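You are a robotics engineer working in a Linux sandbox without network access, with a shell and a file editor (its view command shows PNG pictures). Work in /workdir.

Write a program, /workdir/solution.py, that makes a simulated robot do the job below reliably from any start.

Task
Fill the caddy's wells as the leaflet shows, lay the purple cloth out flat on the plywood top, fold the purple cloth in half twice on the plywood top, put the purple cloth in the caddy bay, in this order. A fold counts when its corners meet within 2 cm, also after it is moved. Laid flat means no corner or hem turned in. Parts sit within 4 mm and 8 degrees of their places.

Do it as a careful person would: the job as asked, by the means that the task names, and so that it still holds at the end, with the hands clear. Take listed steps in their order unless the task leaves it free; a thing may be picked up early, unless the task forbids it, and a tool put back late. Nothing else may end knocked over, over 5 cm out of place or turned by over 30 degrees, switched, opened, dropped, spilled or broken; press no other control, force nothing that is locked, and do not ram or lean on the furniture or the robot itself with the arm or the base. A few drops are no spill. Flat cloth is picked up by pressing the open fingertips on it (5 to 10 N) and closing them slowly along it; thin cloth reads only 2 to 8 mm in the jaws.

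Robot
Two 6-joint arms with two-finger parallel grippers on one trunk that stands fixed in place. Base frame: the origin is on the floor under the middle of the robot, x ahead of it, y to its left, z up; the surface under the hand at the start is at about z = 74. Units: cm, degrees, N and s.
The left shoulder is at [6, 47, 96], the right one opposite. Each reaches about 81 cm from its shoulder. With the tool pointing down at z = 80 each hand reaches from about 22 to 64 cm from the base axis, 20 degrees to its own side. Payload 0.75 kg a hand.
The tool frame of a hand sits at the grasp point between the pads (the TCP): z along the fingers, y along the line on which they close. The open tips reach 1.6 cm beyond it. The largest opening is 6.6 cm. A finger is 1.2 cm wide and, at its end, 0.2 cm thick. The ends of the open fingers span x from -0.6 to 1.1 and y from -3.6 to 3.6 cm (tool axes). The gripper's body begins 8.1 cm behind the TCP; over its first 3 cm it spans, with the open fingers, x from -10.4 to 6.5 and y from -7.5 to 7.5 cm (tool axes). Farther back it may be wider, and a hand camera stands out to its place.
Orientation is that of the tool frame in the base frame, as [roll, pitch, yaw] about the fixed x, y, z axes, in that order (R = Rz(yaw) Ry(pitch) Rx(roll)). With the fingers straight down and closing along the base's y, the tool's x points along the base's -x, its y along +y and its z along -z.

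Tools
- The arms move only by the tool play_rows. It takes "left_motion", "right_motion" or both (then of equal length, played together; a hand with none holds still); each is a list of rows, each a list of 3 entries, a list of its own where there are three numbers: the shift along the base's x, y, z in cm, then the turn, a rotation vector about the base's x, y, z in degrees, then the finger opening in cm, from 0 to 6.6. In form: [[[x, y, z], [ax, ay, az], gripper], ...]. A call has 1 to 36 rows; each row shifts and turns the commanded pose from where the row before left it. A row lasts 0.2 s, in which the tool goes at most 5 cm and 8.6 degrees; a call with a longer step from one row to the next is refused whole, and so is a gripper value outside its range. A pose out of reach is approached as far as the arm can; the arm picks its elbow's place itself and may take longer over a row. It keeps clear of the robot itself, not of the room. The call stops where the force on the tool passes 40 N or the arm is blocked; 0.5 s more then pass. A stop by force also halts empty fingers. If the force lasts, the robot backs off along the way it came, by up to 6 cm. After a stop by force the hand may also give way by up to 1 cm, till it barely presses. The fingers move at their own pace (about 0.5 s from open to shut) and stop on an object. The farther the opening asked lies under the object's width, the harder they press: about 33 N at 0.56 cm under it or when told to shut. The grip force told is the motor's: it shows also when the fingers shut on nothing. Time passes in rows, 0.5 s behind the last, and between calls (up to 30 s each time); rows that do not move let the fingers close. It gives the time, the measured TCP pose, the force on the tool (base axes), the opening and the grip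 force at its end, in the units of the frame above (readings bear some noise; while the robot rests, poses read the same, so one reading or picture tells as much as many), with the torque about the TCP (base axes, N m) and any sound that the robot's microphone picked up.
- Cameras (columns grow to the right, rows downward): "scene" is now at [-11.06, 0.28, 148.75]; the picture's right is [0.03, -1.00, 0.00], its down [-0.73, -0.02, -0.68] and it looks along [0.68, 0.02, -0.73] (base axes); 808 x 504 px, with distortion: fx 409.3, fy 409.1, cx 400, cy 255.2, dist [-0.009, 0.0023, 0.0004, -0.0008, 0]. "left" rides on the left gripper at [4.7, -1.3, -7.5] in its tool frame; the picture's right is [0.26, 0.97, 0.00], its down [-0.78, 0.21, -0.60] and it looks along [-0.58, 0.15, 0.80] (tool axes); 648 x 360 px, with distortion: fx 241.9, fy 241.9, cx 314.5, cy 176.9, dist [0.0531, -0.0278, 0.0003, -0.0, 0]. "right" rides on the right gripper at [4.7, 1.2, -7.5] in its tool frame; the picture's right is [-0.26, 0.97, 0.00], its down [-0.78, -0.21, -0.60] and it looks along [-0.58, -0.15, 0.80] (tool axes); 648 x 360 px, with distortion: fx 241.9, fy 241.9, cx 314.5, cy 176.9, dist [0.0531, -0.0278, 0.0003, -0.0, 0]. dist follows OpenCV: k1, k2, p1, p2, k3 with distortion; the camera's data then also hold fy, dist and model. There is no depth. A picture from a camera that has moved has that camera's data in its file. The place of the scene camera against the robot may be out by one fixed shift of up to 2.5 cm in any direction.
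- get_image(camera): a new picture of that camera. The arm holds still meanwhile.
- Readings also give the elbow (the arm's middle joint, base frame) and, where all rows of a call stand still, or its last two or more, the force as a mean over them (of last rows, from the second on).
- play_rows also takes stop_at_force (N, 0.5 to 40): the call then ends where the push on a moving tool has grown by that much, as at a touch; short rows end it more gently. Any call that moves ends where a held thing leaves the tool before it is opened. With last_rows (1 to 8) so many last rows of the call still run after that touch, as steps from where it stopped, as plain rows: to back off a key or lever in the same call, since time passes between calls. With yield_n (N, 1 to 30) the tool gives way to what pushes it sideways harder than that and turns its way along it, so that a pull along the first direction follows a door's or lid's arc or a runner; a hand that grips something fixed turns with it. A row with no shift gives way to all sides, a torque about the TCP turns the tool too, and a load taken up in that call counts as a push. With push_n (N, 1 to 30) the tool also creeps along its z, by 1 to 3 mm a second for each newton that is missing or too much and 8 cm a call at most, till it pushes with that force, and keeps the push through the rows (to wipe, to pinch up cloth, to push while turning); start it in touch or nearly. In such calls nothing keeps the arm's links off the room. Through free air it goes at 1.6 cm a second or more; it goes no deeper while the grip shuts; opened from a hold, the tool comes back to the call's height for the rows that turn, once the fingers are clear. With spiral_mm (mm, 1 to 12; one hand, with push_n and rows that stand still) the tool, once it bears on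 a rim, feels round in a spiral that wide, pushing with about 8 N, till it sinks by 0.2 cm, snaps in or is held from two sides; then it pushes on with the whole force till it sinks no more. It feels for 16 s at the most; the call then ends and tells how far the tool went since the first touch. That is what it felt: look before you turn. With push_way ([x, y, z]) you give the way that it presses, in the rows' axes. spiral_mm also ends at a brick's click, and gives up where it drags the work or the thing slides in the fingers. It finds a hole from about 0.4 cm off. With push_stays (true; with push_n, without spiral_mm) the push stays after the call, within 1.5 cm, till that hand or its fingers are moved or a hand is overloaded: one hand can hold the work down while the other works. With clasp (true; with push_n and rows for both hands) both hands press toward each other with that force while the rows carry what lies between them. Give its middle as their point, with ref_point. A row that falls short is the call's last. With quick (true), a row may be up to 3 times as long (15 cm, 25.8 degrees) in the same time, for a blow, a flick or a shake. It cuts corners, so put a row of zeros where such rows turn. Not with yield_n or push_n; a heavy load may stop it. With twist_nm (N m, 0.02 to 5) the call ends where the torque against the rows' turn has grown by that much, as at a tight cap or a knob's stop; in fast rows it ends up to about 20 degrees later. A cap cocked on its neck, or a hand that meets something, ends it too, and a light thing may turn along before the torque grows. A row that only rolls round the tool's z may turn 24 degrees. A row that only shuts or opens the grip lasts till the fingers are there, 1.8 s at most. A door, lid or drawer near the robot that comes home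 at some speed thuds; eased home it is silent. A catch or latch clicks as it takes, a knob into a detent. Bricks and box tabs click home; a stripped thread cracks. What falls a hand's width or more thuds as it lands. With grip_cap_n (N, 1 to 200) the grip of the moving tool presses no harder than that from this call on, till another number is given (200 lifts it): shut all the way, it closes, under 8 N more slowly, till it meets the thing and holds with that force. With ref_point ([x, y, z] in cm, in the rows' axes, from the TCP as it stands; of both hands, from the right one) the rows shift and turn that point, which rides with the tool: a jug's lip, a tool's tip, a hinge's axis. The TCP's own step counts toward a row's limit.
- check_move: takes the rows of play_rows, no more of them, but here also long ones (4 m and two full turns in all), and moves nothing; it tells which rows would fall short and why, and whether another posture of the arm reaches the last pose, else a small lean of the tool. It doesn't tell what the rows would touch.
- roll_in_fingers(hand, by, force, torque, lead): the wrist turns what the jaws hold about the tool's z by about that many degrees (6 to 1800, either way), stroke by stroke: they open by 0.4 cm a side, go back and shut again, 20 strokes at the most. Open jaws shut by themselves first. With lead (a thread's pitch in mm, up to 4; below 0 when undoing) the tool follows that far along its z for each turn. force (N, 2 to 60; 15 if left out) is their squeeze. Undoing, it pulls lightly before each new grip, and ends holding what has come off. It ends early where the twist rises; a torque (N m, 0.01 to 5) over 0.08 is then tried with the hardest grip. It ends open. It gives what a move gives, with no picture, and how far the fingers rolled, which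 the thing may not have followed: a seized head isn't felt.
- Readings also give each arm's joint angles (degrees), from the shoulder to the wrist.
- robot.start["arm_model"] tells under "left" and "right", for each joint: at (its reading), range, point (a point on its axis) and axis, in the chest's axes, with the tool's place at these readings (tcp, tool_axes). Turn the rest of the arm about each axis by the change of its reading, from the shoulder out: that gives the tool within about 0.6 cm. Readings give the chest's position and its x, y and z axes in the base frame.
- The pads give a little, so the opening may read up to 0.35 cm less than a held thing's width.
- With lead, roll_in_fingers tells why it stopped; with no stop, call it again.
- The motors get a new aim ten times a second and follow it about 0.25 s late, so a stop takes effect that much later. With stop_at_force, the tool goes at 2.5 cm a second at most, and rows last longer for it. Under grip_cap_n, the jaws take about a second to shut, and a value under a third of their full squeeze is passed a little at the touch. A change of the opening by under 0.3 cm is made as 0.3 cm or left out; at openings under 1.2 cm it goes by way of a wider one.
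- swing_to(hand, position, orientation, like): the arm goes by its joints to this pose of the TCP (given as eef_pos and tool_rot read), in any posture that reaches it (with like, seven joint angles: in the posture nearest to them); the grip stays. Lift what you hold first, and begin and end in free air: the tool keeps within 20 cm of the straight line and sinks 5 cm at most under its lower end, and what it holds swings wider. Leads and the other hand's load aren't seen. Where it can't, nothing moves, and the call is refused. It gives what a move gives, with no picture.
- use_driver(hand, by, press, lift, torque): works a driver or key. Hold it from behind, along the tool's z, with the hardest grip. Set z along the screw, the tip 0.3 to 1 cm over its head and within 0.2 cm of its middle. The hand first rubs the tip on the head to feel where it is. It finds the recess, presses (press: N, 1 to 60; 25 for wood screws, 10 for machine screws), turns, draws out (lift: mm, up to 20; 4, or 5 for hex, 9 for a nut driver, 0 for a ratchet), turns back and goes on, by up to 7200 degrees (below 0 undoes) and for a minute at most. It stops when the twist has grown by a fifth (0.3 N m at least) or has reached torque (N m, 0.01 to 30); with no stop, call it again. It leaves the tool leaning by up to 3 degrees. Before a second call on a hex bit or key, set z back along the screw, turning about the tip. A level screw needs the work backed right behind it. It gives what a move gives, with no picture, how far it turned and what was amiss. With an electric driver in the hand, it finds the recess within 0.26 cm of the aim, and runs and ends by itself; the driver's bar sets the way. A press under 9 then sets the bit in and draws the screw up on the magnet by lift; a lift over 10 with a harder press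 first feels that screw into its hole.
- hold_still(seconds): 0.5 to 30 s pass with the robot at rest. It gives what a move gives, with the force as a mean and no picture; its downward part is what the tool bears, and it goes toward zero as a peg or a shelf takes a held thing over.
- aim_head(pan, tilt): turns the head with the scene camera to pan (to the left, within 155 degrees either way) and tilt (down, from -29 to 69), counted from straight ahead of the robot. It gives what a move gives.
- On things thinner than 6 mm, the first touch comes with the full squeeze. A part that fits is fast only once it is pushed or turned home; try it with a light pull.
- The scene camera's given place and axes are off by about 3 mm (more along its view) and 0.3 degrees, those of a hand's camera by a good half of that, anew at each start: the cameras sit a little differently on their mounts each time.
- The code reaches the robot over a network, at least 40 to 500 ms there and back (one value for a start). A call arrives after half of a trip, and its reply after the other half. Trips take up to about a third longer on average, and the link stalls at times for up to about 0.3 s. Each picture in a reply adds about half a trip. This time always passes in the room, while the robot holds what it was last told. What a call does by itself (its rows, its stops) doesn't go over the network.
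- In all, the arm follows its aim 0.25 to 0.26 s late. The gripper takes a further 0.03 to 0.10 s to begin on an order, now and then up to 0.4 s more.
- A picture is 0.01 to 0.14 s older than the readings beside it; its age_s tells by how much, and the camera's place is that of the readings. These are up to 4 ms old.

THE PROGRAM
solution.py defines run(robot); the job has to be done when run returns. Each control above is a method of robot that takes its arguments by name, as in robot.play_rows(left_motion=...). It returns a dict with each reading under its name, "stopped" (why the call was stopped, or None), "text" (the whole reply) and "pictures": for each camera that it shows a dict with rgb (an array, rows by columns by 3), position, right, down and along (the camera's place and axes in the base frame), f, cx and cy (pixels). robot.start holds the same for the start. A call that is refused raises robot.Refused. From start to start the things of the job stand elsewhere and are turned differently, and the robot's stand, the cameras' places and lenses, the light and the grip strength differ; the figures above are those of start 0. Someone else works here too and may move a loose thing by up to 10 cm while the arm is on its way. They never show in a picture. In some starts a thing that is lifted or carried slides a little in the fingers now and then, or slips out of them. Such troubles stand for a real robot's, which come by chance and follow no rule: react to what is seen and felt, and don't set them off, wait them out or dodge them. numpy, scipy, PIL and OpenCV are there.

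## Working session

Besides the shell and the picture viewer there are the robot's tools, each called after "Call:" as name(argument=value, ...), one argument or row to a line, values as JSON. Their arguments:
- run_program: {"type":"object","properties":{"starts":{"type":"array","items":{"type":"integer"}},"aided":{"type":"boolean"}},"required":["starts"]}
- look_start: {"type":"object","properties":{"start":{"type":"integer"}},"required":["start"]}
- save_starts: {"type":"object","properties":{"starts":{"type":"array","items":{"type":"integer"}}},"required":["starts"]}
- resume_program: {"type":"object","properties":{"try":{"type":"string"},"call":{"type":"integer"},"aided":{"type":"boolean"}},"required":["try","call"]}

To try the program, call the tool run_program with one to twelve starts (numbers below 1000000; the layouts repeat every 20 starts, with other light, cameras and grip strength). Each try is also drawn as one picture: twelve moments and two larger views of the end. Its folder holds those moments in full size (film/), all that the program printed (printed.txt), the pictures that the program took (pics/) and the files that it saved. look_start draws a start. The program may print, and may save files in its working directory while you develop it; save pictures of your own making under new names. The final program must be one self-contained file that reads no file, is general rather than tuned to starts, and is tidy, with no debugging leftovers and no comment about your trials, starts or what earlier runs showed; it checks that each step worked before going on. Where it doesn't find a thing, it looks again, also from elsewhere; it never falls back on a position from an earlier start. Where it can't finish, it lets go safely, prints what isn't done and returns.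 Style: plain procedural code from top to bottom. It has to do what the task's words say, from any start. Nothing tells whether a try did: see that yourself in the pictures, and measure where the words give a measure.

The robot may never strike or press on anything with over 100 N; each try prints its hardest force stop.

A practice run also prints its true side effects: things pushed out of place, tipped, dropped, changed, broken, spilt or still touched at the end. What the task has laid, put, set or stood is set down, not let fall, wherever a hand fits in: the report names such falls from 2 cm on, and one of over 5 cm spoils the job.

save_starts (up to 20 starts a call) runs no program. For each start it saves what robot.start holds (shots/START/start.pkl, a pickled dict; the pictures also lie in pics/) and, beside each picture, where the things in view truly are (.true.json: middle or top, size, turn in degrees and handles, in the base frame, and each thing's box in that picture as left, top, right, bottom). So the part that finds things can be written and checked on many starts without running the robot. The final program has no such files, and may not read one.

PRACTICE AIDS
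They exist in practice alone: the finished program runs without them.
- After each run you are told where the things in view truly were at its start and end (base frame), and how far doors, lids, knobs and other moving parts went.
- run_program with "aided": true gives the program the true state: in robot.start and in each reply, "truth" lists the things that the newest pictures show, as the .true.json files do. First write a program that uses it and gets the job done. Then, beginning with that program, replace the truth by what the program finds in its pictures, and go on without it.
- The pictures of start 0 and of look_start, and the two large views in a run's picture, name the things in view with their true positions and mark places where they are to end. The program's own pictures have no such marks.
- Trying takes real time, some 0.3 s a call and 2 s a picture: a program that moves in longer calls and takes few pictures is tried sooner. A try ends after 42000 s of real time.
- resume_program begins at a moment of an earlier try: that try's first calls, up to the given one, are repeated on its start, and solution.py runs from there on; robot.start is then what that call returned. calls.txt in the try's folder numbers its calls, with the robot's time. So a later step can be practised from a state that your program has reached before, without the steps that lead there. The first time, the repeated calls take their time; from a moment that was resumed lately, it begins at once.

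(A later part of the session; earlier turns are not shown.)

```bash
cd /workdir; cp -r src tmp/src_v12_inset; cp tmp/src_v11/flatten.py src/flatten.py; cat src/flatten.py; cat src/fold.py
```

```text
# ------------------------------------------------- laying the cloth out flat

# Drawn along the top, the cloth rolls off the flaps that lie under its trailing side by this share of the way.
UNROLLING = 0.38
HOLD_INSET, ROOM_SIZE = 2.5, (100, 130)
ROOM_CORNER = np.array([0.0, -30.0])


def as_complex(points):
    return np.asarray(points, float) @ [1, 1j]


def room_maps(job, in_view=True):
    """Over a grid of the top: by how much each place is out of bounds for the cloth, and for the fingers that draw it."""
    points = lattice(range(ROOM_SIZE[0]), range(ROOM_SIZE[1]), [0]) + at_height(ROOM_CORNER, job["table"])
    hidden = 0 if in_view else job["top"][:, 0].min() + 2.5 - near_edge(job)
    edge, leaflet = inside_top(job, points + [hidden, 0, 0]), leaflet_distance(job, points)
    caddy = box_distance(caddy_local(job, points)[:, :2], -np.array(CADDY_HALF), CADDY_HALF)
    reach = np.linalg.norm((points - SHOULDER["left"])[:, :2], axis=1)
    parts = box_distance(caddy_local(job, points)[:, :2], (BAY_END, -CADDY_HALF[1]), CADDY_HALF)
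    for_cloth = np.max([0.5 - edge, 1.5 - caddy, 2.5 - leaflet], 0)
    for_fingers = np.max([4.5 - edge, 4 - caddy, 7 - parts, 7 - leaflet, reach - 65, 25 - reach, NEAREST_X - points[:, 0]], 0)
    return [np.maximum(excess, 0).reshape(ROOM_SIZE) for excess in (for_cloth, for_fingers)]


def excess_at(room, places):
    x, y = places.real - ROOM_CORNER[0] + 0.5, places.imag - ROOM_CORNER[1] + 0.5
    return room[np.clip(x.astype(int), 0, ROOM_SIZE[0] - 1), np.clip(y.astype(int), 0, ROOM_SIZE[1] - 1)]


def holds_on(outline):
    """Places near the cloth's rim for a finger, and for every fifth degree sixteen of them that would push little cloth ahead."""
    places = outline - HOLD_INSET * normals_of(outline, 8)
    places = np.vstack([places[::3]] + [tip["xy"] + direction(tip["inward"]) * HOLD_INSET / math.sin(math.radians(max(tip["angle"], 50) / 2))
                                        for tip in tips_of(outline) for _ in range(3)])
    places = places[depths_in(outline, places) > HOLD_INSET - 0.5]
    ways = np.array([direction(way) for way in range(0, 360, 5)])
    ahead = depths_in(outline[::4], (places[:, None] + 7.5 * ways).reshape(-1, 2)).reshape(-1, len(ways))
    pushed = ndimage.maximum_filter1d(ahead, 17, mode="wrap")
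    table = []
    for way, excess in zip(ways, pushed.T):
        fit = np.flatnonzero(excess <= max(0, excess.min()))
        fit = fit[np.argsort(places[fit] @ turned(way, 90))]
        table.append(fit[np.linspace(0, len(fit) - 1, 16).round().astype(int)])
    return places, np.array(table)


def cloth_model(job, outline, was_flat, within=1.2):
    """The cloth as the planner sees it: rim points with their normals and what they lack, and holds, all from its middle.

    The robot's platform hides the near strip of the top; a cloth that was flat is taken to be so there."""
    seen = (outline[:, 0] > PLATFORM[1][0] + 6) | (inside_top(job, outline) > 1.2)
    squares = squares_for(outline, seen)
    lacks = np.array([ndimage.uniform_filter1d(lacks_of(outline, *square), 3, mode="wrap") for square in squares])
    lack = np.where(lacks.max(0) > np.where(seen, within, 12 if was_flat else 2), lacks.max(0), 0)
    if not lack.any():
        corners = box_corners(*squares[0], (CLOTH_SIDE, CLOTH_SIDE))
        outline = np.linspace(corners, np.roll(corners, -1, 0), 120, endpoint=False, axis=1).reshape(-1, 2)
        lack, lacks = np.zeros(len(outline)), np.zeros((1, len(outline)))
    middle = middle_of(outline)
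    rank = 10 * lack + np.linalg.norm(outline - middle, axis=1)
    picks = [group[np.argmax(rank[group])] for group in np.array_split(np.arange(len(outline)), 30)]
    places, table = holds_on(outline)
    rim, normal, holds = as_complex(outline[picks] - middle), as_complex(normals_of(outline)[picks]), as_complex(places - middle)
    under = (rim - holds[:, None]) / normal
    over_flap = np.abs(under - np.clip(under.real, 0, lacks[0, picks])) < 1.8
    pinned = (over_flap & (lacks[0, picks] > 2)) @ ((normal[:, None] / normal).real > 0.7)
    return {"middle": as_complex(middle), "square": squares[0], "lacks": lack, "rim": rim, "normal": normal, "lack": lack[picks],
            "holds": holds, "table": table, "beside": np.argmin(np.abs(under), 1), "unrolling": UNROLLING * np.where(pinned, 0.3, 1),
            "spread": 11.5 * (area_of(outline) / CLOTH_SIDE ** 2) ** 0.25}


def tried_slides(cloth, rooms, goal, period, plans):
    """The cost of each plan of three slides (heading against the cloth, choice of hold, length), and each slide's ends and spin."""
    count = len(plans)
    middle, spin = np.full(count, cloth["middle"]), np.ones(count, complex)
    opened, cost, ends = np.zeros((count, len(cloth["rim"]))), np.zeros(count), []
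    wanted = np.where(cloth["lack"] > 0, 1.2 * cloth["lack"] + 1.2, 0)
    for weight, (way, choice, length) in zip((1, 1, 2), plans.transpose(1, 2, 0)):
        index = cloth["table"][np.round(way / 5).astype(int) % 72, np.clip(choice * 16, 0, 15).astype(int)]
        length = np.where(length > 2, length, 0)
        rim = cloth["rim"] + cloth["normal"] * np.minimum(opened, cloth["lack"])
        hold = cloth["holds"][index] + (rim - cloth["rim"])[np.arange(count), cloth["beside"][index]]
        pull, start = spin * np.exp(1j * np.radians(way)), middle + spin * hold
        off, first, travel = np.angle(spin * hold / pull), spin, 0
        for share in (1 / 3, 2 / 3, 1):
            before, facing = middle[:, None] + spin[:, None] * rim, spin[:, None] * cloth["normal"]
            swung = 2 * np.arctan(np.tan(off / 2) * np.exp(-share * length * np.abs(hold) / (np.abs(hold) ** 2 + cloth["spread"] ** 2)))
            finger, spin = start + pull * length * share, first * np.exp(1j * (swung - off))
            middle = finger - spin * hold
            after = middle[:, None] + spin[:, None] * rim
            travel = travel - ((after - before) * facing.conj()).real
            outside = excess_at(rooms[0], after).max(1)
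            cost += 0.15 * outside + 0.15 * outside ** 2 + 10 * (length > 0) * excess_at(rooms[1], finger)
        opened += cloth["unrolling"][index] * np.maximum(travel - 3, 0)
        left = np.sqrt(np.maximum(wanted - opened, 0)).sum(1)
        astray = (np.abs(middle + spin * (as_complex(cloth["square"][0]) - cloth["middle"]) - as_complex(goal[0]))
                  + 0.3 * np.abs(wrap(cloth["square"][1] + np.degrees(np.angle(spin)) - goal[1], period)))
        cost += (length > 0) * (0.5 + 0.02 * length + 10 * excess_at(rooms[1], start))
        cost += weight * (left + 0.02 * astray) if wanted.any() else astray * (0.1 if weight == 1 else 1.0)
        ends.append(np.c_[start, finger, spin])
    return cost + 1000 * (plans[:, 0, 2] <= 2), ends


def best_slide(job, cloth, goal, period=90):
    """Start, end and spin of the first slide of the best plan, which is bred from random ones."""
    rooms, chance = room_maps(job, cloth["lacks"].any()), np.random.default_rng(int(10 * job["time"]))
    plans = chance.random((15000, 3, 3)) * [360, 1, 40] - [0, 0, 4]
    plans[::2, 2, 2] = plans[::4, 1, 2] = 0
    for width in (1.0, 1.0, 0.7, 0.7, 0.5, 0.3, 0.2, 0.1):
        parents = plans[np.argsort(tried_slides(cloth, rooms, goal, period, plans)[0])[:int(30 + 400 * width)]]
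        plans = parents[chance.integers(len(parents), size=5000)]
        plans += chance.normal(size=plans.shape) * [20, 0.25, 5] * width * (chance.random((5000, 3, 1)) < 0.7)
        fresh = chance.random((5000, 3)) < 0.15 * width
        plans[fresh] = chance.random((fresh.sum(), 3)) * [360, 1, 40] - [0, 0, 4]
        plans = np.vstack([parents, plans])
    cost, ends = tried_slides(cloth, rooms, goal, period, plans)
    job["plan"] = [e[np.argmin(cost)] for e in ends]  # DEV
    note("plan", cost.min(), [e.round(0).tolist() for e in job["plan"]])
    start, end, spin = ends[0][np.argmin(cost)]
    return np.array([start.real, start.imag]), np.array([end.real, end.imag]), np.angle(spin, deg=True)


def closer_tip(job, tip):
    """The tip of the cloth as the left hand's camera sees it; None if there is none near its place."""
    rot = pinch_rot(job, "left", tip["xy"], tip["inward"], range(0, 360, 30))[1]
    outline, seen, _ = close_outline(job, "left", tip["xy"], 21, rot)
    tips = [(np.linalg.norm(near["xy"] - tip["xy"]) + abs(wrap(near["inward"] - tip["inward"])) / 20 + near["angle"] / 50, near)
            for near in (tips_of(outline, 3, 150) if seen.any() else []) if seen[near["index"]]]
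    cost, near = min(tips, key=lambda choice: choice[0], default=(np.inf, None))
    note("closer", cost, near and near["xy"] - tip["xy"])
    return near if cost < 12 else None


def pinch_tip(job, tip):
    """Pinch the cloth just inside a tip, wider and farther in each time. Gives the hand's orientation if it holds, else None."""
    inward = direction(tip["inward"])
    cost, rot = pinch_rot(job, "left", tip["xy"] + 3 * inward, tip["inward"], range(0, 360, 15))
    for opening in (4.6, 5.6, FULL_OPEN) if cost < 90 else ():
        pose = tip_pose(job, tip["xy"] + inward * (opening / 2 + 0.6), 0, rot)
        move(job, "left", [raised(pose, 4), raised(pose, 0.2)], opening, step=3)
        if gather(job, ["left"], 6):
            return rot
        move(job, "left", [raised(pose, 3)])
    move(job, "left", [raised(aimed_pose(job, "left"), 6)], FULL_OPEN)
    return None


def hang_and_lay(job, tip):
    """Lift the cloth by a tip till it hangs free, and draw it out on the top with its flaps underneath. Gives where the tip was left."""
    tip = closer_tip(job, tip)
    rot = None if tip is None else pinch_tip(job, tip)
    if rot is None:
        return None
    azimuth = wrap(180 + heading(-rot[:, 0]) - tip["inward"])
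    way = direction(0 if abs(azimuth) <= 90 else 180)
    laying = tool_rot(wrap(azimuth, 180))
    middle = np.array([np.clip(job["top"][:, 0].min() + 24, 47, 53), job["top"][:, 1].max() - 15])
    path = [reaching_pose(job, "left", fingertips(job, "left")[:2], 16, rot)]
    path += [reaching_pose(job, "left", middle + way * far, height, laying) for far, height in ((-23.5, 39), (-4.5, 21), (14.5, 3), (17.5, 1))]
    note("lay", way, middle, [round(joint_margin(joints_at(job, "left", *p))) for p in path])
    held = carry(job, {"left": path}, step=4.2)
    let_go(job, ["left"], way, 3.5)
    return middle + 17.5 * way if held else None


def best_tip(job, outline, last, aside):
    """The tip to lift the cloth by: sharp, within reach, and far from where it was last held or else from its middle.

    With aside, it is the one farthest from the cloth's longest chord instead."""
    anchor = middle_of(outline) - 3 if last is None else last
    room, tips = room_maps(job)[1], tips_of(outline, bluntest=175)
    first = outline[np.argmax(np.linalg.norm(outline - middle_of(outline), axis=1))]
    across = turned(unit(outline[np.argmax(np.linalg.norm(outline - first, axis=1))] - first), 90)
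    return max(tips, key=lambda tip: (2 * abs((tip["xy"] - first) @ across) if aside else np.linalg.norm(tip["xy"] - anchor))
               - tip["angle"] / 20 - 3 * excess_at(room, as_complex([tip["xy"] + 3 * direction(tip["inward"])]))[0])


def tuck_of(outline, lacks, aim):
    """Of the stretches of the rim that are turned in, the one that faces most nearly toward aim: its heading, middle and width."""
    normals, ways = as_complex(normals_of(outline)), np.arange(0, 360, 3)
    shares = np.exp(-(wrap(np.angle(normals, deg=True) - ways[:, None]) / 15) ** 2) * lacks ** 2
    weights = shares.sum(1)
    peaks = np.flatnonzero((weights == ndimage.maximum_filter1d(weights, 15, mode="wrap")) & (weights > 0.4 * weights.max()))
    share = shares[peaks[np.argmin(np.abs(wrap(ways[peaks] - aim)))]]
    facing, middle = np.angle(share @ normals, deg=True), middle_of(outline)
    far = np.average(outline - middle, 0, share) @ direction(facing)
    return facing, middle + far * direction(facing), lacks[share > 0.2 * share.max()].max()


def open_over_edge(job, outline, aim):
    """Bring a tucked stretch of the rim to the top's left edge, let it drop open there, and draw the cloth back over the edge."""
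    x = max(near_edge(job) + 24, 46)
    goal = np.array([x, left_edge(job, x) - 5])
    for _ in range(7):
        cloth = cloth_model(job, outline, False, 0.8)
        if not cloth["lack"].any():
            return
        aim, place, width = tuck_of(outline, cloth["lacks"], aim)
        note("tuck", aim, place, width, "goal", goal)
        if abs(wrap(aim - 90)) < 22 and np.linalg.norm(place - goal) < 6.5:
            start = place - direction(aim) * (np.clip(width, 2, 7) + 6.1)
            end = np.array([place[0], goal[1] + 5 - 2.3])
            shove(job, start, aim - 90, wrap(90 - aim), end, np.clip(width - 1, 4, 6))
            opposite = end - [0, np.max((start - outline) @ direction(aim)) - 4]
            slide(job, opposite, opposite - [0, 20])
            return
        start, end, spin = best_slide(job, dict(cloth, lack=0 * cloth["lack"], square=(place, aim)), (goal, 90), 360)
        slide(job, start, end)
        aim, outline = aim + spin, look_at_cloth(job)
        if outline is None:
            return
        _see(job, area_of(outline) / 900, 0, -1)  # DEV


def comb_corner(job, corner, inward):
    """Hold the cloth down with one fingertip inside a curled corner, and sweep the other out over it. Gives whether it is in reach."""
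    spot = corner + 5.0 * direction(inward)
    cost, rot = pinch_rot(job, "left", spot, inward + 90, (0, 180))
    note("comb", corner, inward, cost)
    if cost > 90 or excess_at(room_maps(job)[1], as_complex([spot]))[0] > 2:
        return False
    pose = tip_pose(job, spot, 0.2, rot_vec(4 * at_height(direction(inward + 90), 0)) @ rot)
    cross_to(job, "left", raised(pose, 7), 0)
    _flaps(job, "comb 0", ["left"], inward, True)  # DEV
    move(job, "left", [raised(pose, 2), pose], step=2.5)
    stroke(job, ["left"], 6, FULL_OPEN, -FULL_OPEN / 2 * direction(inward))
    _flaps(job, "comb 1", ["left"], inward, True)  # DEV
    pose = aimed_pose(job, "left")
    move(job, "left", [raised(pose, 3), raised(pose, 8)])
    _flaps(job, "comb 2", ["left"], inward, True)  # DEV
    return True


def creased_corner(outline, cloth):
    """The corner at which the cloth lacks a little, and the direction into the cloth from it; None if that isn't what it lacks."""
    corners = box_corners(*cloth["square"], (CLOTH_SIDE - 0.6,) * 2)
    distances = np.linalg.norm(corners - outline[np.argmax(cloth["lacks"])], axis=1)
    corner = corners[np.argmin(distances)]
    return (corner, heading(cloth["square"][0] - corner)) if distances.min() < 7 and cloth["lacks"].max() < 3.0 else None


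def lay_flat(job, goal):
    """Open the cloth out and bring it to where it can be folded. Gives its middle and yaw there, or None."""
    least, idle, lays, last, lack, cures, leeway = np.inf, 0, 0, None, np.inf, 0, 9
    for _ in range(70):
        if job["time"] > DEV_LIMIT: return None  # DEV
        outline = look_at_cloth(job)
        if outline is None:
            return None
        share = area_of(outline) / CLOTH_SIDE ** 2
        span = 2 * cv2.minEnclosingCircle(outline.astype(np.float32))[1]
        _see(job, share, span, idle)  # DEV
        stuck = idle >= (2 if share < 0.55 else 3 if share < 0.76 else 7)
        if stuck or share < 0.28 or (0 <= lays < 3 and share < 0.55 and span < 37):
            last = hang_and_lay(job, best_tip(job, outline, last, stuck and share < 0.6))
            least, idle, lays, lack, cures = np.inf, 0, max(lays, 0) + 1, np.inf, 0
            continue
        cloth = cloth_model(job, outline, lack == 0, 1.6 if lack == 0 else min(1.1 + 0.12 * cures, 1.35))
        lack = np.sqrt(cloth["lack"]).sum()
        note("lack", lack, cloth["lack"].max(), cloth["square"])
        if lack == 0:
            note("place", cloth["square"][0] - goal[0], cloth["square"][1], place_cost(job, *cloth["square"]), goal[2], leeway)
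            if place_cost(job, *cloth["square"]) < goal[2] + leeway:
                return cloth["square"]
            leeway = min(leeway + 2, 25)
        idle = 0 if lack < (0.88 if share > 0.6 else 0.94) * least or lack == 0 else idle + 1
        least, lays, last = min(least, lack), -1, None
        if idle >= (1 if cures else 2) and share > 0.76 and cloth["lack"].max() < (10.5 if share > 0.82 else 6.5):
            corner = creased_corner(outline, cloth) if cures % 2 == 0 else None
            if not (corner and comb_corner(job, *corner)):
                open_over_edge(job, outline, -90 if cures else 90)
            cures += 1
        else:
            slide(job, *best_slide(job, cloth, goal)[:2])
    return None


# --------------------------------------------------------- folding the cloth

# A cloth pinched on its line of symmetry hangs folded in half, and stays so when it is drawn out along the top.
HALF = CLOTH_SIDE / 2
SIDES = {"left": 1, "right": -1}
# The way of the fingertips in such a lay: how far short of its end, and how high.
LAYING = ((23.5, 16.6), (22.5, 14.3), (13, 11.6), (8, 7.6), (3.2, 3.5), (1.2, 1.9), (0, 0.9))
# A narrow pinch raises a single sharp ridge. A pressing hand tips forward, so the pinch is set a little beyond the middle.
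PINCH_OPENING, PINCH_LEAD = 4.1, 0.15


def hem_pinches(job, middle, yaw):
    """For each hand the cost and the orientation of a pinch at the middle of the hem on its side."""
    return {hand: pinch_rot(job, hand, middle + direction(yaw + 90) * side * (HALF - 1.5), yaw + 90, (0, -8, 8, -16))
            for hand, side in SIDES.items()}


def place_cost(job, middle, yaw):
    corners = np.c_[box_corners(middle, yaw, (CLOTH_SIDE, CLOTH_SIDE)), [job["table"]] * 4]
    hem = np.linspace(corners[2], corners[3], 12)
    return (sum(cost for cost, _ in hem_pinches(job, middle, yaw).values()) + 0.3 * abs(yaw)
            + 3 * max(0, near_edge(job) - corners[:, 0].min()) ** 2 + 0.5 * max(0, job["top"][:, 0].min() + 1 - corners[:, 0].min())
            + 20 * max(0, 1 - caddy_distance(job, hem).min()))


def folding_place(job):
    """The middle and yaw at which the flat cloth is best reached by both hands, with a little room for error, and its cost."""
    first = np.array([near_edge(job) - 1, caddy_point(job["caddy"], 0, CADDY_HALF[1], 0)[1]]) + HALF
    costs = {(x, y): place_cost(job, first + (x, y), 0) for x in range(-1, 11) for y in range(1, 8)}
    spots = [(np.mean([costs[x + dx, y + dy] for dx in (-1, 0, 1) for dy in (-1, 0, 1)]), x, y) for x in range(10) for y in range(2, 7)]
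    _, x, y = min(spots)
    return first + (x, y), 0.0, costs[x, y]


def edge_along(points, axis, expected, across, span):
    """Where on an axis an edge lies, read within span of a place across it, from the points nearest to that; nan if it isn't seen."""
    off = np.abs(points[:, 1 - axis] - across)
    near = np.flatnonzero((np.abs(points[:, axis] - expected) < 2.0) & (off < span))
    return np.median(points[near[np.argsort(off[near])[:32]], axis]) if len(near) >= 8 else np.nan


def hem_middle(job, hand, middle, yaw, rot):
    """The place for this hand's pinch, between the near and the far hem as its own camera sees them; None if it doesn't."""
    side = SIDES[hand]
    outline, seen, _ = close_outline(job, hand, middle + direction(yaw + 90) * (1.5 + side * 11.5), 28, rot)
    points = turned(outline[seen] - middle, -yaw)
    near, far = (edge_along(points, 0, end * (HALF - 0.3), side * 12, 16) for end in (-1, 1))
    hems = np.array([edge_along(points, 1, side * HALF, end * 6, 6) for end in (-1, 1)])
    note("hem", hand, near, far, hems, "width", far - near)
    if not (np.isfinite(far - near) and np.isfinite(hems).any()):
        return None
    return middle + turned([(near + far) / 2 + PINCH_LEAD, np.nanmean(hems) - side * (1.2 + 1.2 * abs(rot[2, 0]))], yaw)


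def pinch_hems(job, middle, yaw, rots):
    """Pinch the middles of the left and the right hem. Gives the two places, or None."""
    spots = {hand: hem_middle(job, hand, middle, yaw, rots[hand]) for hand in ("right", "left")}
    if any(spot is None for spot in spots.values()):
        return None
    _spots(job, spots)  # DEV
    empty, places = list(HANDS), {}
    for force in (10, 16):
        touch_down(job, {hand: tip_pose(job, spots[hand], 0, rots[hand]) for hand in empty}, PINCH_OPENING, 0.12)
        gather(job, empty, force)
        _flaps(job, "gathered 1", HANDS, yaw)  # DEV
        places |= {hand: (spots[hand] + fingertips(job, hand)[:2]) / 2 for hand in empty}
        lift_off(job, {hand: tip_pose(job, places[hand], 1.5, rots[hand]) for hand in empty})
        _flaps(job, "tent 1", HANDS, yaw)  # DEV
        empty = [hand for hand in HANDS if not holds_cloth(job, [hand])]
        if not empty:
            return places
    let_go(job, HANDS, np.zeros(2), FULL_OPEN)
    return None


def fold_once(job, middle, yaw):
    """Fold the flat cloth in half with both hands. Gives whether they held it to the end."""
    rots = {hand: rot for hand, (_, rot) in hem_pinches(job, middle, yaw).items()}
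    spots = pinch_hems(job, middle, yaw, rots)
    held = spots is not None
    if held:
        line = spots["left"] - spots["right"]
        centre, half = (spots["left"] + spots["right"]) / 2, np.linalg.norm(line) / 2 + 0.15
        end = np.array([max(NEAREST_X + 1.5 + abs(rots["right"][2, 0]), near_edge(job) + 1.5), centre[1] + 1])
        stops = [(centre, heading(line), LAYING[0][1])] + [(end + [short, 0], 90, height) for short, height in LAYING]
        paths = {hand: [reaching_pose(job, hand, xy + side * half * direction(along), height, rot_z(along - heading(line)) @ rots[hand])
                        for xy, along, height in stops] for hand, side in SIDES.items()}
        held = carry(job, {hand: path[:3] for hand, path in paths.items()}, step=2.8, rest=1)
        _flaps(job, "hang 1", HANDS, 0)  # DEV
        held = held and carry(job, {hand: path[3:] for hand, path in paths.items()}, step=2.2, rest=1)
        _flaps(job, "laid 1", HANDS, 0)  # DEV
        let_go(job, HANDS, 0.8 * direction(180), 2.0)
    park(job, "right")
    return held
```

```bash
cd /workdir; cat src/packet.py; cat src/clothsee.py; cat src/dev.py; cat exp_k6.py; cat exp_k7.py
```

```text
# -------------------------------------- the second fold, and into the bay

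# All layers of a folded cloth are held only by their faces, where they stand out over the top's left edge.
HEM_OVERHANG, JAWS_OUT, FACE_LEAN, FACE_OPENING = 2.0, 0.25, 75, 6.0
# The upper half is laid so much longer than the lower, for it creeps back when the cloth is carried.
UPPER_LEAD = 0.35
# The way of the fingertips in the second fold: as shares of their reach from its line, along and up, and the tool's lean.
TURNING = ((0.8, 0.27, 50), (0.5, 0.55, 25), (0.0, 0.82, -5), (-0.5, 0.62, -35), (-0.88, 0.28, -45))
# How far right of the bay's middle the folded cloth's edge is seen when it lies in the middle.
SEEN_IN_BAY = 8.65


def folded_box(outline):
    """Middle, yaw (within 45 degrees) and the sides along x and y of the rectangle that fits the outline."""
    yaw = wrap(cv2.minAreaRect(outline.astype(np.float32))[2], 90)
    low, high = np.percentile(turned(outline, -yaw), [4, 96], axis=0)
    return turned((low + high) / 2, yaw), yaw, high - low


def fitted_box(points, box):
    """The box made to fit these points of its rim; a side that they don't show stays where it is."""
    middle, yaw, size = box

    def misses(values, scale):
        local = turned(points - middle, -yaw - values[4])
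        gaps = np.c_[values[:2] - local, local - values[2:4]]
        ranked = np.sort(gaps, 1)
        return np.r_[ranked[:, 3] * (ranked[:, 2] < -1.0), 0.3 * scale * (values - np.r_[-size / 2, size / 2, 0])]

    values = np.r_[-size / 2, size / 2, 0]
    for scale in (1.0, 0.3):
        values = least_squares(misses, values, args=(scale,), loss="cauchy", f_scale=scale).x
    return middle + turned((values[:2] + values[2:4]) / 2, yaw + values[4]), yaw + values[4], values[2:4] - values[:2]


def edge_in_hand(job, cam, middle):
    """The y of the top's left edge, as this picture shows it to both sides of the folded cloth."""
    expected, offsets = left_edge(job, middle[0]), np.arange(-3, 3.01, 0.1)
    pixels = project(cam, lattice(middle[0] + np.r_[-13:-9.5:0.3, 9.5:16:0.3], expected + offsets, [job["table"]])).reshape(-1, len(offsets), 2)
    pixels = pixels[visible(cam, pixels).all(1)]
    if len(pixels) < 8:
        return expected
    woodiness = np.median(sample(tints(cam, 0), pixels) @ unit(WOOD_TINT), 0)
    fall = -ndimage.gaussian_filter1d(woodiness, 2, order=1)[10:-10]
    note("edge", offsets[10 + np.argmax(fall)], fall.max(), len(pixels))
    return expected + offsets[10 + np.argmax(fall)] * (fall.max() > 0.012)


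def box_from_above(job, box, azimuth=0):
    """The box of the folded cloth as the left hand's camera sees it, or None; and the picture. Of a strip it sees the open side."""
    outline, seen, cam = close_outline(job, "left", box[0] + [5.0 if box[2][1] > 22 else -0.5, 0], 33, tool_rot(azimuth))
    if seen.sum() < 60:
        return None, cam
    if seen.mean() > 0.9:
        box = folded_box(outline)
    box = fitted_box(outline[seen], box)
    note("box", box, seen.mean())
    return box, cam


def box_on_top(job):
    """The box of the folded cloth as the head sees it, or None."""
    outline = look_at_cloth(job)
    return None if outline is None else folded_box(outline)


def measured_box(job, expected):
    """The box from above and the picture; where the cloth doesn't lie as expected, the head looks for it first."""
    box, cam = box_from_above(job, expected)
    if box is None or np.abs(box[2] - expected[2]).max() > 2 or np.linalg.norm(box[0] - expected[0]) > 4:
        box = box_on_top(job)
        note("LOOK AGAIN", expected, box)
        if box is not None:
            box, cam = box_from_above(job, box)
    return box, cam


def edge_place(job, box):
    """The place on the top's left edge where the folded cloth is pushed over it."""
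    x = max(box[0][0], 35.0, near_edge(job) + 10)
    return np.array([x, left_edge(job, x)])


def hang_over_edge(job, box, quarters, overhang):
    """Turn the folded cloth by so many quarter turns and push its left end over the top's edge. Gives its box there and the edge's y, or None."""
    length, (x, edge) = box[2][1], edge_place(job, box)
    for count in range(-quarters, 4):
        (middle, yaw, size), turns_left = box, max(-count, 0)
        swing, end = 100 * (turns_left > 0), np.array([x, edge + overhang - 7 - 6 * turns_left])
        shove(job, middle + turned([0, length / 2 - 7], yaw + swing), yaw, swing - yaw, end)
        box, cam = measured_box(job, (end + [0, 7 - length / 2], 0.0, size))
        if box is None or abs(box[2][1] - length) > 4:
            return None
        middle, yaw, size = box
        if turns_left:
            _gaps(job, "turned")  # DEV
            continue
        box = (middle + turned([0, (length - size[1]) / 2], yaw), yaw, np.array([size[0], length]))
        edge = edge_in_hand(job, cam, middle)
        note("overhang", box[0][1] + length / 2 - edge, yaw, "seen", middle[1] + size[1] / 2 - edge); _gaps(job, "shoved")
        if abs(box[0][1] + length / 2 - edge - overhang) < 0.37 + 0.11 * count and abs(yaw) < 4 + count:
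            return box, edge
    return None


def face_pose(job, xy, height, yaw, lean, slant):
    """The pose with the fingertips at this place, pointing down and to the right by lean and away from the robot by slant."""
    rot = rot_z(yaw) @ rot_x(-lean) @ tool_rot(0, slant)
    return at_height(xy, job["table"] + height) - rot @ TIP, rot


def below_rim(job, spot, gap, height, yaw, lean, slant):
    """The pose with the lower of the open fingertips this far outside the top's edge, and this high."""
    pos, rot = face_pose(job, spot + [0, gap + 0.5 * abs(math.sin(math.radians(slant)))], height, yaw, lean, slant)
    return pos - rot[:, 1] * FACE_OPENING / 2, rot


def grip_faces(job, spot, *attitude):
    """Shut the left hand on the cloth that stands out at this spot of the edge, the lower finger rising along the top's side."""
    cross_to(job, "left", below_rim(job, spot, 4, 2.5, *attitude), FACE_OPENING)
    move(job, "left", [below_rim(job, spot, 4, -2.3, *attitude)], step=2.5)
    arrive(job, {"left": below_rim(job, spot, 1.2, -2.3, *attitude)}, 0.25, 2, step=1.5)
    low = below_rim(job, spot, JAWS_OUT, -1.9, *attitude)
    move(job, "left", [low], step=0.6, rest=1)
    _flaps(job, "open", ["left"], attitude[0], True)  # DEV
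    drift = face_pose(job, spot + [0, JAWS_OUT], 0.4, *attitude)[0] - low[0]
    play(job, "left", [(drift / 5, np.zeros(3), grip) for grip in (5.0, 4.0, 3.0, 2.0, 1.0)] + still_rows(0, 2), grip_cap_n=200)
    _flaps(job, "shut", ["left"], attitude[0], True)  # DEV
    return THINNEST_HOLD < job["left"]["opening"] < 2.0


def easiest(job, choices, poses_of):
    """The choice whose poses are least awkward for the left hand; each choice begins with its own cost."""
    costs = [choice[0] + sum(max(awkwardness(job, "left", pose, 1.0) - 5, 0) for pose in poses_of(*choice[1:])) for choice in choices]
    note("easiest", min(costs), choices[int(np.argmin(costs))])
    return choices[int(np.argmin(costs))][1:]


def release_faces(job, way):
    """Open the fingers a little and draw them off the cloth along way, level at first."""
    set_grip(job, "left", job["left"]["opening"] + 1.3)
    pose = aimed_pose(job, "left")
    move(job, "left", [(pose[0] + at_height(way * far, high), pose[1]) for far, high in ((1.5, 0.5), (3.0, 2.5), (3.0, 8))], step=1.5)


def take_by_faces(job, box, quarters, overhang, across, slants):
    """Push the folded cloth over the edge and grip it there, so far across from its middle line. Gives its box and the hand's slant, or None."""
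    for turns in (quarters, 0, 0):
        placed = hang_over_edge(job, box, turns, overhang)
        if placed is None:
            return None
        box, edge = placed
        along, line = direction(box[1] + 90), box[0] + turned([across, 0], box[1])
        spot = line + along * (edge - line[1]) / along[1]
        choices = [(0.3 * abs(lean - FACE_LEAN) + 0.1 * slant, lean, slant) for lean in range(45, 81, 5) for slant in slants]
        lean, slant = easiest(job, choices, lambda lean, slant: [below_rim(job, spot, 4, -2.3, box[1], lean, slant)])
        if grip_faces(job, spot, box[1], lean, slant):
            return box, slant
        release_faces(job, along)
    return None


def resting_corner(job, middle, yaw):
    """Where the head sees the far corner of the strip's right end, in the strip's axes."""
    outline = outline_of(scene_look(job), job["table"] + 0.2)
    points = np.zeros((0, 2)) if outline is None else turned(outline - middle, -yaw)
    return np.array([edge_along(points, 0, HALF / 2, 4 - HALF, 3), edge_along(points, 1, -HALF, 3.5, 3)])


def fold_again(job, box):
    """Turn the strip's left half over onto its right half. Gives the box where it should then lie, or None."""
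    taken = take_by_faces(job, box, 0, HEM_OVERHANG, 1.0, (0, 10, 20))
    if taken is None:
        return None
    (middle, yaw, size), slant = taken
    along, tips = direction(yaw + 90), fingertips(job, "left")[:2]
    reach = (tips - middle) @ along
    line, corner = tips - reach * along, resting_corner(job, middle, yaw)
    arc = [face_pose(job, line + along * far * reach, high * reach, yaw, lean, slant) for far, high, lean in TURNING]
    carry(job, {"left": arc[:3]}, step=2.2, rest=1)
    drift = turned(np.nan_to_num(resting_corner(job, middle, yaw) - corner), yaw)
    note("DRIFT", drift); _flaps(job, "arc 2", ["left"], yaw)
    held = carry(job, {"left": [(pos + at_height(drift, 0), rot) for pos, rot in arc[3:]]}, step=2.2)
    arrive(job, {"left": face_pose(job, line + drift - along * (reach + UPPER_LEAD), 1.5, yaw, TURNING[-1][2], slant)}, 0.25, 2, step=1.5)
    _flaps(job, "laid 2", ["left"], yaw, True)  # DEV
    release_faces(job, -along)
    return (middle + drift - along * HALF / 2, yaw, np.array([size[0], HALF])) if held else None


def bay_middle(job):
    return caddy_point(job["caddy"], (BAY_END + WALL - CADDY_HALF[0]) / 2, 0, 0)[:2]


def leaning_pose(job, xy, height, yaw, lean, slant):
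    """A face pose that leans more where the arm's reach demands it."""
    poses = [face_pose(job, xy, height, yaw, more, slant) for more in range(lean, 88, 3)]
    return max(poses, key=lambda pose: min(joint_margin(joints_at(job, "left", *pose)), 1))


def bay_path(job, grip, short, slant):
    """The poses in which the hanging cloth is set down at the bay's right side and laid back; grip is where it is held, from its middle."""
    yaw, hanging = job["caddy"]["yaw"], HALF / 2 + grip[1] - 0.5
    end = bay_middle(job) + turned(grip + [0, short - 1.0], yaw)
    stops = ((12, hanging + 5.5, 12), (12, hanging + 1.2, 12), (7, hanging - 1.5, 20), (3.5, hanging - 4.5, 28), (1, 4.5 + 0.3 * short, 36), (0, 2.0 + 0.5 * short, 42))
    return [leaning_pose(job, end - direction(yaw + 90) * far, high, yaw, lean, slant) for far, high, lean in stops]


def put_in_bay(job, box, quarters):
    """Take the folded cloth by its open end, so many quarter turns from the left, and lay it in the bay. Gives whether the hand held it."""
    overhang, across = HEM_OVERHANG + 0.2, -1.8
    spot, grip = edge_place(job, box) + [across, 0], np.array([across, box[2][1] / 2 - overhang + JAWS_OUT])
    choices = [(0.1 * abs(slant) + 3 * short + 0.1 * math.degrees(math.asin(-bay_path(job, grip, short, slant)[1][1][1, 2])), short, slant)
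               for short in (0, 1, 2, 3) for slant in range(-20, 41, 10)]
    short, slant = easiest(job, choices, lambda *choice: bay_path(job, grip, *choice) + [below_rim(job, spot, 4, -2.3, 0, 50, choice[1])])
    taken = take_by_faces(job, box, quarters, overhang, across, [slant])
    if taken is None:
        return False
    (middle, yaw, _), _ = taken
    along, spot = direction(yaw + 90), fingertips(job, "left")[:2]
    note("grip", grip, turned(spot - middle, -yaw), short, slant)
    track_caddy(job, scene_look(job))
    path = [face_pose(job, spot - along * far, high, yaw, lean, slant) for far, high, lean in ((1.75, 5, 45), (6, 11.5, 22), (12, 18, 12))]
    laying = bay_path(job, turned(spot - middle, -yaw), short, slant)
    halfway = leaning_pose(job, np.mean([path[-1][0], laying[0][0]], 0)[:2], 18, yaw, 12, slant)
    held = carry(job, {"left": path + [halfway, laying[0]]}, step=3, rest=2)
    _flaps(job, "hung 3", ["left"], 0, True)  # DEV
    held = held and carry(job, {"left": laying[1:3]}, step=1.4, rest=1)
    _flaps(job, "landed 3", ["left"], 0, True)  # DEV
    held = held and carry(job, {"left": laying[3:]}, step=1.6, rest=2)
    _flaps(job, "laid 3", ["left"], 0, True)  # DEV
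    release_faces(job, 0.6 * along)
    return held


def settle_in_bay(job, size):
    """Draw the folded cloth off the bay's left wall if it lies on that. Gives whether it then lies in the bay."""
    for tries_left in (2, 1, 0):
        box, _ = box_from_above(job, (bay_middle(job), job["caddy"]["yaw"], size), -90)
        if box is None:
            return False
        right = box[0] - turned([0, box[2][1] / 2], box[1])
        offset = turned(right - bay_middle(job), -job["caddy"]["yaw"]) + [0, SEEN_IN_BAY]
        note("in bay", offset, box); _gaps(job, "bay")
        if not (tries_left and 1.2 < offset[1] < 8):
            break
        park(job, "left")
        way = direction(job["caddy"]["yaw"] - 90)
        slide(job, right - 2.5 * way, right + (offset[1] - 2.5) * way, "right", 1.3)
        park(job, "right")
    return np.abs(offset).max() < 2.3 and box[2].max() < 18.5


# -------------------------------------------------------- seeing the cloth

CLOTH_SIDE = 30.0


def neutral_of(cam):
    """The camera's colour cast, read from the grey things in the picture."""
    values = tints(cam, 0)[::3, ::3].reshape(-1, 2)
    neutral = np.zeros(2)
    for width in (0.2, 0.12, 0.08):
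        near = values[np.linalg.norm(values - neutral, axis=1) < width]
        if len(near) > 100:
            neutral = np.median(near, 0)
    return neutral.astype(np.float32)


def purple_mask(cam):
    """The pixels of the largest purple thing in the picture."""
    red, blue = np.moveaxis(tints(cam, neutral_of(cam)), 2, 0)
    loose = cv2.morphologyEx(((blue > 0.08) & (red > 0.03)).astype(np.uint8), cv2.MORPH_OPEN, np.ones((2, 2), np.uint8))
    loose = np.roll(loose, (-1, -1), (0, 1)) | loose
    loose &= ((blue > 0.08) & (red > 0.03))
    count, labels = cv2.connectedComponents(cv2.morphologyEx(loose, cv2.MORPH_CLOSE, np.ones((3, 3), np.uint8)))
    sure = np.bincount(labels[(blue > 0.3) & (red > 0.14) & (red < blue + 0.15)], minlength=count)
    sure[0] = 0
    return ndimage.binary_fill_holes((sure > max(40, 0.15 * sure.max()))[labels]).astype(np.uint8)


def outline_of(cam, z):
    """The cloth's outline on the level plane z: points 0.25 cm apart, anticlockwise; None if it isn't in view."""
    smooth = cv2.GaussianBlur(cv2.resize(purple_mask(cam) * 255, None, fx=3, fy=3, interpolation=cv2.INTER_LINEAR), (0, 0), 1.2)
    contours, _ = cv2.findContours((smooth > 110).astype(np.uint8), cv2.RETR_EXTERNAL, cv2.CHAIN_APPROX_NONE)
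    if not contours:
        return None
    points = on_plane(cam, (max(contours, key=cv2.contourArea)[:, 0] - 1) / 3, z)[:, :2]
    if cv2.contourArea(points.astype(np.float32), True) < 0:
        points = points[::-1]
    points = ndimage.gaussian_filter1d(points, 1.5, axis=0, mode="wrap")
    along = np.r_[0, np.cumsum(np.linalg.norm(np.roll(points, -1, 0) - points, axis=1))]
    steps = np.arange(0, along[-1], 0.25)
    return np.stack([np.interp(steps, along[:-1], points[:, k], period=along[-1]) for k in (0, 1)], 1)


def area_of(outline):
    return cv2.contourArea(outline.astype(np.float32))


def middle_of(outline):
    moments = cv2.moments(outline.astype(np.float32))
    return np.array([moments["m10"], moments["m01"]]) / max(moments["m00"], 1e-6)


def tips_of(outline, arm=3.5, bluntest=142):
    """The outline's outward corners: place, opening angle and the direction into the cloth."""
    span = int(arm / 0.25)
    ahead, behind = np.roll(outline, -span, 0) - outline, np.roll(outline, span, 0) - outline
    angle = np.degrees(np.arctan2(ahead[:, 0] * behind[:, 1] - ahead[:, 1] * behind[:, 0], np.sum(ahead * behind, 1))) % 360
    found = np.flatnonzero((angle == ndimage.minimum_filter1d(angle, span + 1, mode="wrap")) & (angle < bluntest))
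    return [{"xy": outline[k], "angle": float(angle[k]), "inward": heading(ahead[k]) + angle[k] / 2, "index": int(k)}
            for k in found]


def squares_for(outline, seen):
    """Where the cloth would lie with its flaps opened, as middles and yaws: the likeliest first, then those nearly as likely."""
    tangent = np.roll(outline, -4, 0) - np.roll(outline, 4, 0)
    tangent /= np.maximum(np.linalg.norm(tangent, axis=1, keepdims=True), 1e-6)
    half, found = CLOTH_SIDE / 2, []
    for yaw in np.arange(-45, 45, 1.0):
        points, along = turned(outline, -yaw), np.abs(turned(tangent, -yaw))
        choices = []
        for values, slant in zip(points.T, along.T):
            shifts = np.array([values.min() + half, values.max() - half])[:, None] + np.outer([1, -1], np.arange(-0.2, 1.5, 0.1))
            beyond = np.abs(values - shifts[..., None]) - half
            on_hems = 0.25 * np.sum(np.exp(-(beyond / 0.7) ** 2) * (slant < 0.3) * seen - np.clip(beyond - 0.8, 0, 3), -1)
            choices.append([(merits.max(), tried[np.argmax(merits)]) for merits, tried in zip(on_hems, shifts)])
        found += [(a + b, yaw, x, y) for a, x in choices[0] for b, y in choices[1]]
    found.sort(reverse=True)
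    return [(turned([x, y], yaw), yaw) for score, yaw, x, y in found
            if score > found[0][0] - 5 and not 0 < abs(wrap(yaw - found[0][1], 90)) < 5]


def normals_of(outline, span=12):
    ahead = np.roll(outline, -span, 0) - np.roll(outline, span, 0)
    return turned(ahead / np.maximum(np.linalg.norm(ahead, axis=1, keepdims=True), 1e-6), -90)


def lacks_of(outline, middle, yaw):
    """How far each point of the outline has to move outward to get to this square's hems."""
    points, normals = turned(outline - middle, -yaw), turned(normals_of(outline), -yaw)
    return np.maximum(np.min((CLOTH_SIDE / 2 - np.sign(normals) * points) / np.maximum(np.abs(normals), 1e-3), 1), 0)


def depths_in(outline, points):
    contour = outline.astype(np.float32)
    return np.array([cv2.pointPolygonTest(contour, (float(x), float(y)), True) for x, y in points])


def look_at_cloth(job):
    """The cloth's outline as the head sees it with the hands out of the way; None if it isn't found."""
    rot = tool_rot(np.clip(heading(-aimed_pose(job, "left")[1][:, 0]), -60, 60))
    cross_to(job, "left", (PARK["left"] + [4, 0, -2], rot), rest=2)
    resync(job, ["left"])
    cam = scene_look(job)
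    return outline_of(cam, job["table"] + 0.2)


def close_outline(job, hand, target, distance, rot):
    """The cloth's outline in the hand's camera, which looks at target; which of its points are true edges; and the picture."""
    poses = [viewing_pose(job, hand, at_height(target, job["table"]), distance, tool_rot(heading(-rot[:, 0]), tilt))
             for tilt in sorted(range(-30, 41, 5), key=abs)]
    cross_to(job, hand, max(poses, key=lambda pose: min(joint_margin(joints_at(job, hand, *pose)), 2)), FULL_OPEN, rest=2)
    resync(job, [hand])
    return outline_in_hand(job, hand)


def outline_in_hand(job, hand):
    cam = hand_look(job, hand)
    outline = outline_of(cam, job["table"] + 0.2)
    if outline is None:
        return np.zeros((0, 2)), np.zeros(0, bool), cam
    cam["hidden"] = cv2.dilate(cam["hidden"], np.ones((7, 7), np.uint8))
    seen = visible(cam, project(cam, np.c_[outline, np.full(len(outline), job["table"] + 0.2)]))
    return outline, ndimage.minimum_filter1d(seen, 5, mode="wrap"), cam


# DEV-ONLY
import pickle as _pickle, time as _time
_REC = []
_T0 = _time.time()
_LOG = [None]
DEV_LIMIT = 380


def note(*a):
    if _LOG[0] is None:
        _LOG[0] = open('log.txt', 'a')
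    t = _REC[-1]['t'] if _REC else 0
    print('[%d %.0f %.0f]' % (len([r for r in _REC if r['name'] != 'start']), t, _time.time() - _T0),
          *[np.round(x, 2).tolist() if isinstance(x, (np.ndarray, float, np.floating)) else x for x in a], file=_LOG[0], flush=True)


class _Spy:
    def __init__(self, robot):
        self._r = robot
        self.start = robot.start
        self.Refused = robot.Refused
        self.truth = {}
        self._f = open('rec.pkl', 'wb')
        self._keep('start', {}, robot.start)

    def _keep(self, name, k, r):
        d = {a: b for a, b in r.items() if a != 'pictures'}
        d['pictures'] = {c: {a: b for a, b in p.items() if a != 'rgb'} for c, p in (r.get('pictures') or {}).items()}
        rec = dict(name=name, args=k, reply=d, t=r.get('t', _REC[-1]['t'] if _REC else 0), real=_time.time() - _T0)
        for t in r.get('truth') or []:
            self.truth[t['name']] = t
        _REC.append(rec)
        _pickle.dump(rec, self._f)
        self._f.flush()

    def __getattr__(self, name):
        fn = getattr(self._r, name)

        def call(**k):
            r = fn(**k)
            self._keep(name, k, r)
            return r
        return call


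_NAMES = {'tin': 'wax tin', 'blue': 'pocket lube can', 'green': 'tyre sealant bottle', 'red': 'chrome polish bottle', 'teal': 'visor spray bottle', 'orange': 'touch-up paint bottle', 'white': 'spare bulb case'}


def _shift(job):
    if 'shift' not in job:
        T = job['robot'].truth
        if 'care kit caddy' not in T: return np.zeros(3)
        job['shift'] = job['caddy']['pos'] - at_height(T['care kit caddy']['centre'], 74)
    return job['shift']


def part_error(job, name, pos, rot):
    t = job['robot'].truth.get(_NAMES[name])
    if not t: return None
    return (pos + rot[:, 2] * PARTS[name][-1][2] / 2 - _shift(job) - t['centre']).round(2).tolist(), t['tilt'], round(wrap(heading(rot[:, 0]) - t['yaw'] - 90, part_symmetry(name) or 1e-3))


def well_error(job, name):
    T = job['robot'].truth
    if _NAMES[name] not in T or 'care kit caddy' not in T: return None
    t, c = T[_NAMES[name]], T['care kit caddy']
    local = rot_z(-c['yaw'] - 90) @ (np.array(t['centre']) - c['centre']) - [*WELLS[name][0], PARTS[name][-1][2] / 2 - 1.1]
    return local.round(2).tolist(), t['tilt'], round(wrap(t['yaw'] - c['yaw'], part_symmetry(name) or 1e-3)), 'caddy', c['centre'][:2], c['yaw']


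_LAYOUTS = {0: [45.9, 27.6], 1: [45.6, 29.3], 2: [45.5, 37.0], 3: [39.1, 26.7], 4: [45.1, 33.6], 5: [37.9, 32.3], 6: [42.4, 11.0], 7: [36.8, 22.0], 8: [52.5, 27.5], 9: [46.6, 23.2], 10: [47.3, 30.5], 11: [46.6, 36.1], 12: [46.9, 21.9], 13: [53.2, 22.3], 14: [48.6, 28.3], 15: [36.0, 13.9], 16: [48.1, 30.4], 17: [47.9, 20.8], 18: [43.3, 26.2], 19: [51.8, 28.7]}


def _layout(job):
    t = job['robot'].truth.get('purple cloth')
    return min(_LAYOUTS, key=lambda k: np.linalg.norm(np.subtract(_LAYOUTS[k], t['centre'][:2]))) if t else 0


def _corners(job):
    t = job['robot'].truth.get('purple cloth')
    return None if not t else np.array(t['own_corners']) + _shift(job)


def _see(job, share, span, idle):
    c = _corners(job)
    if c is None: return note('SEE', share, span, idle)
    t = job['robot'].truth['purple cloth']
    note('SEE', share, span, idle, 'open', t['lies_open'], 'top', t['top_z'], c.round(1), 'sides', np.linalg.norm(c - np.roll(c, 1, 0), axis=1).round(1))


def _spots(job, spots):
    c = _corners(job)
    if c is None: return
    for h, s in spots.items():
        d = np.linalg.norm(c[:, :2] - s, axis=1)
        note('SPOT', h, s, 'to corners', d.round(2))


def _gaps(job, tag):
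    c = _corners(job)
    if c is None: return
    note('GAPS', tag, [round(float(np.linalg.norm(c[i] - c[j])), 1) for i, j in ((0, 1), (2, 3), (0, 3), (1, 2), (0, 2), (1, 3))], c.round(1), 'top', job['robot'].truth['purple cloth']['top_z'])


def _peek(job, tag, hands=()):
    for h in hands: hand_look(job, h)
    scene_look(job)
    _gaps(job, tag)
    note('PEEK', tag, [(h, fingertips(job, h).round(1).tolist(), job[h]['opening']) for h in HANDS])


def _closeups(job, hand, xy, yaw, tag):
    rot = pinch_rot(job, hand, xy, yaw, range(0, 360, 15))[1]
    close_outline(job, hand, xy, 22, rot)
    _gaps(job, tag)


def _flaps(job, tag, hands, yaw, look=False):
    if look:
        for h in hands: hand_look(job, h)
        scene_look(job)
    c = _corners(job)
    if c is None: return
    for h in hands:
        tip = fingertips(job, h)
        local = np.c_[turned(c[:, :2] - tip[:2], -yaw), c[:, 2] - 74.1]
        near = np.argsort(np.linalg.norm(local[:, :2], axis=1))[:2] if len(hands) > 1 else range(4)
        note('FLAPS', tag, h, 'tip', tip.round(1), 'hold', job[h]['opening'], ' '.join('%s%s' % ('ABCD'[k], local[k].round(1).tolist()) for k in sorted(near)), 'top', job['robot'].truth['purple cloth']['top_z'])


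DEV_LIMIT = 950


def _variant(job):
    note('LAYOUT', _layout(job))
    return dict(skip=False)


DEV_LIMIT = 520


def _variant(job):
    global TIP_INSET
    TIP_INSET = (5.0, 6.5)[_layout(job) % 2]
    note('LAYOUT', _layout(job), TIP_INSET)
    return dict(skip=True)


def fold_and_stow(job):
    park(job, "left")
    flat = lay_flat(job, folding_place(job))
    note("FLAT", flat)
    if flat is None:
        return "not flat"
    _gaps(job, "flat")
    held = fold_once(job, *flat)
    strip = box_on_top(job)
    _gaps(job, "fold1")
    note('STRIP', held, strip)
    return "stopped after fold 1"
```

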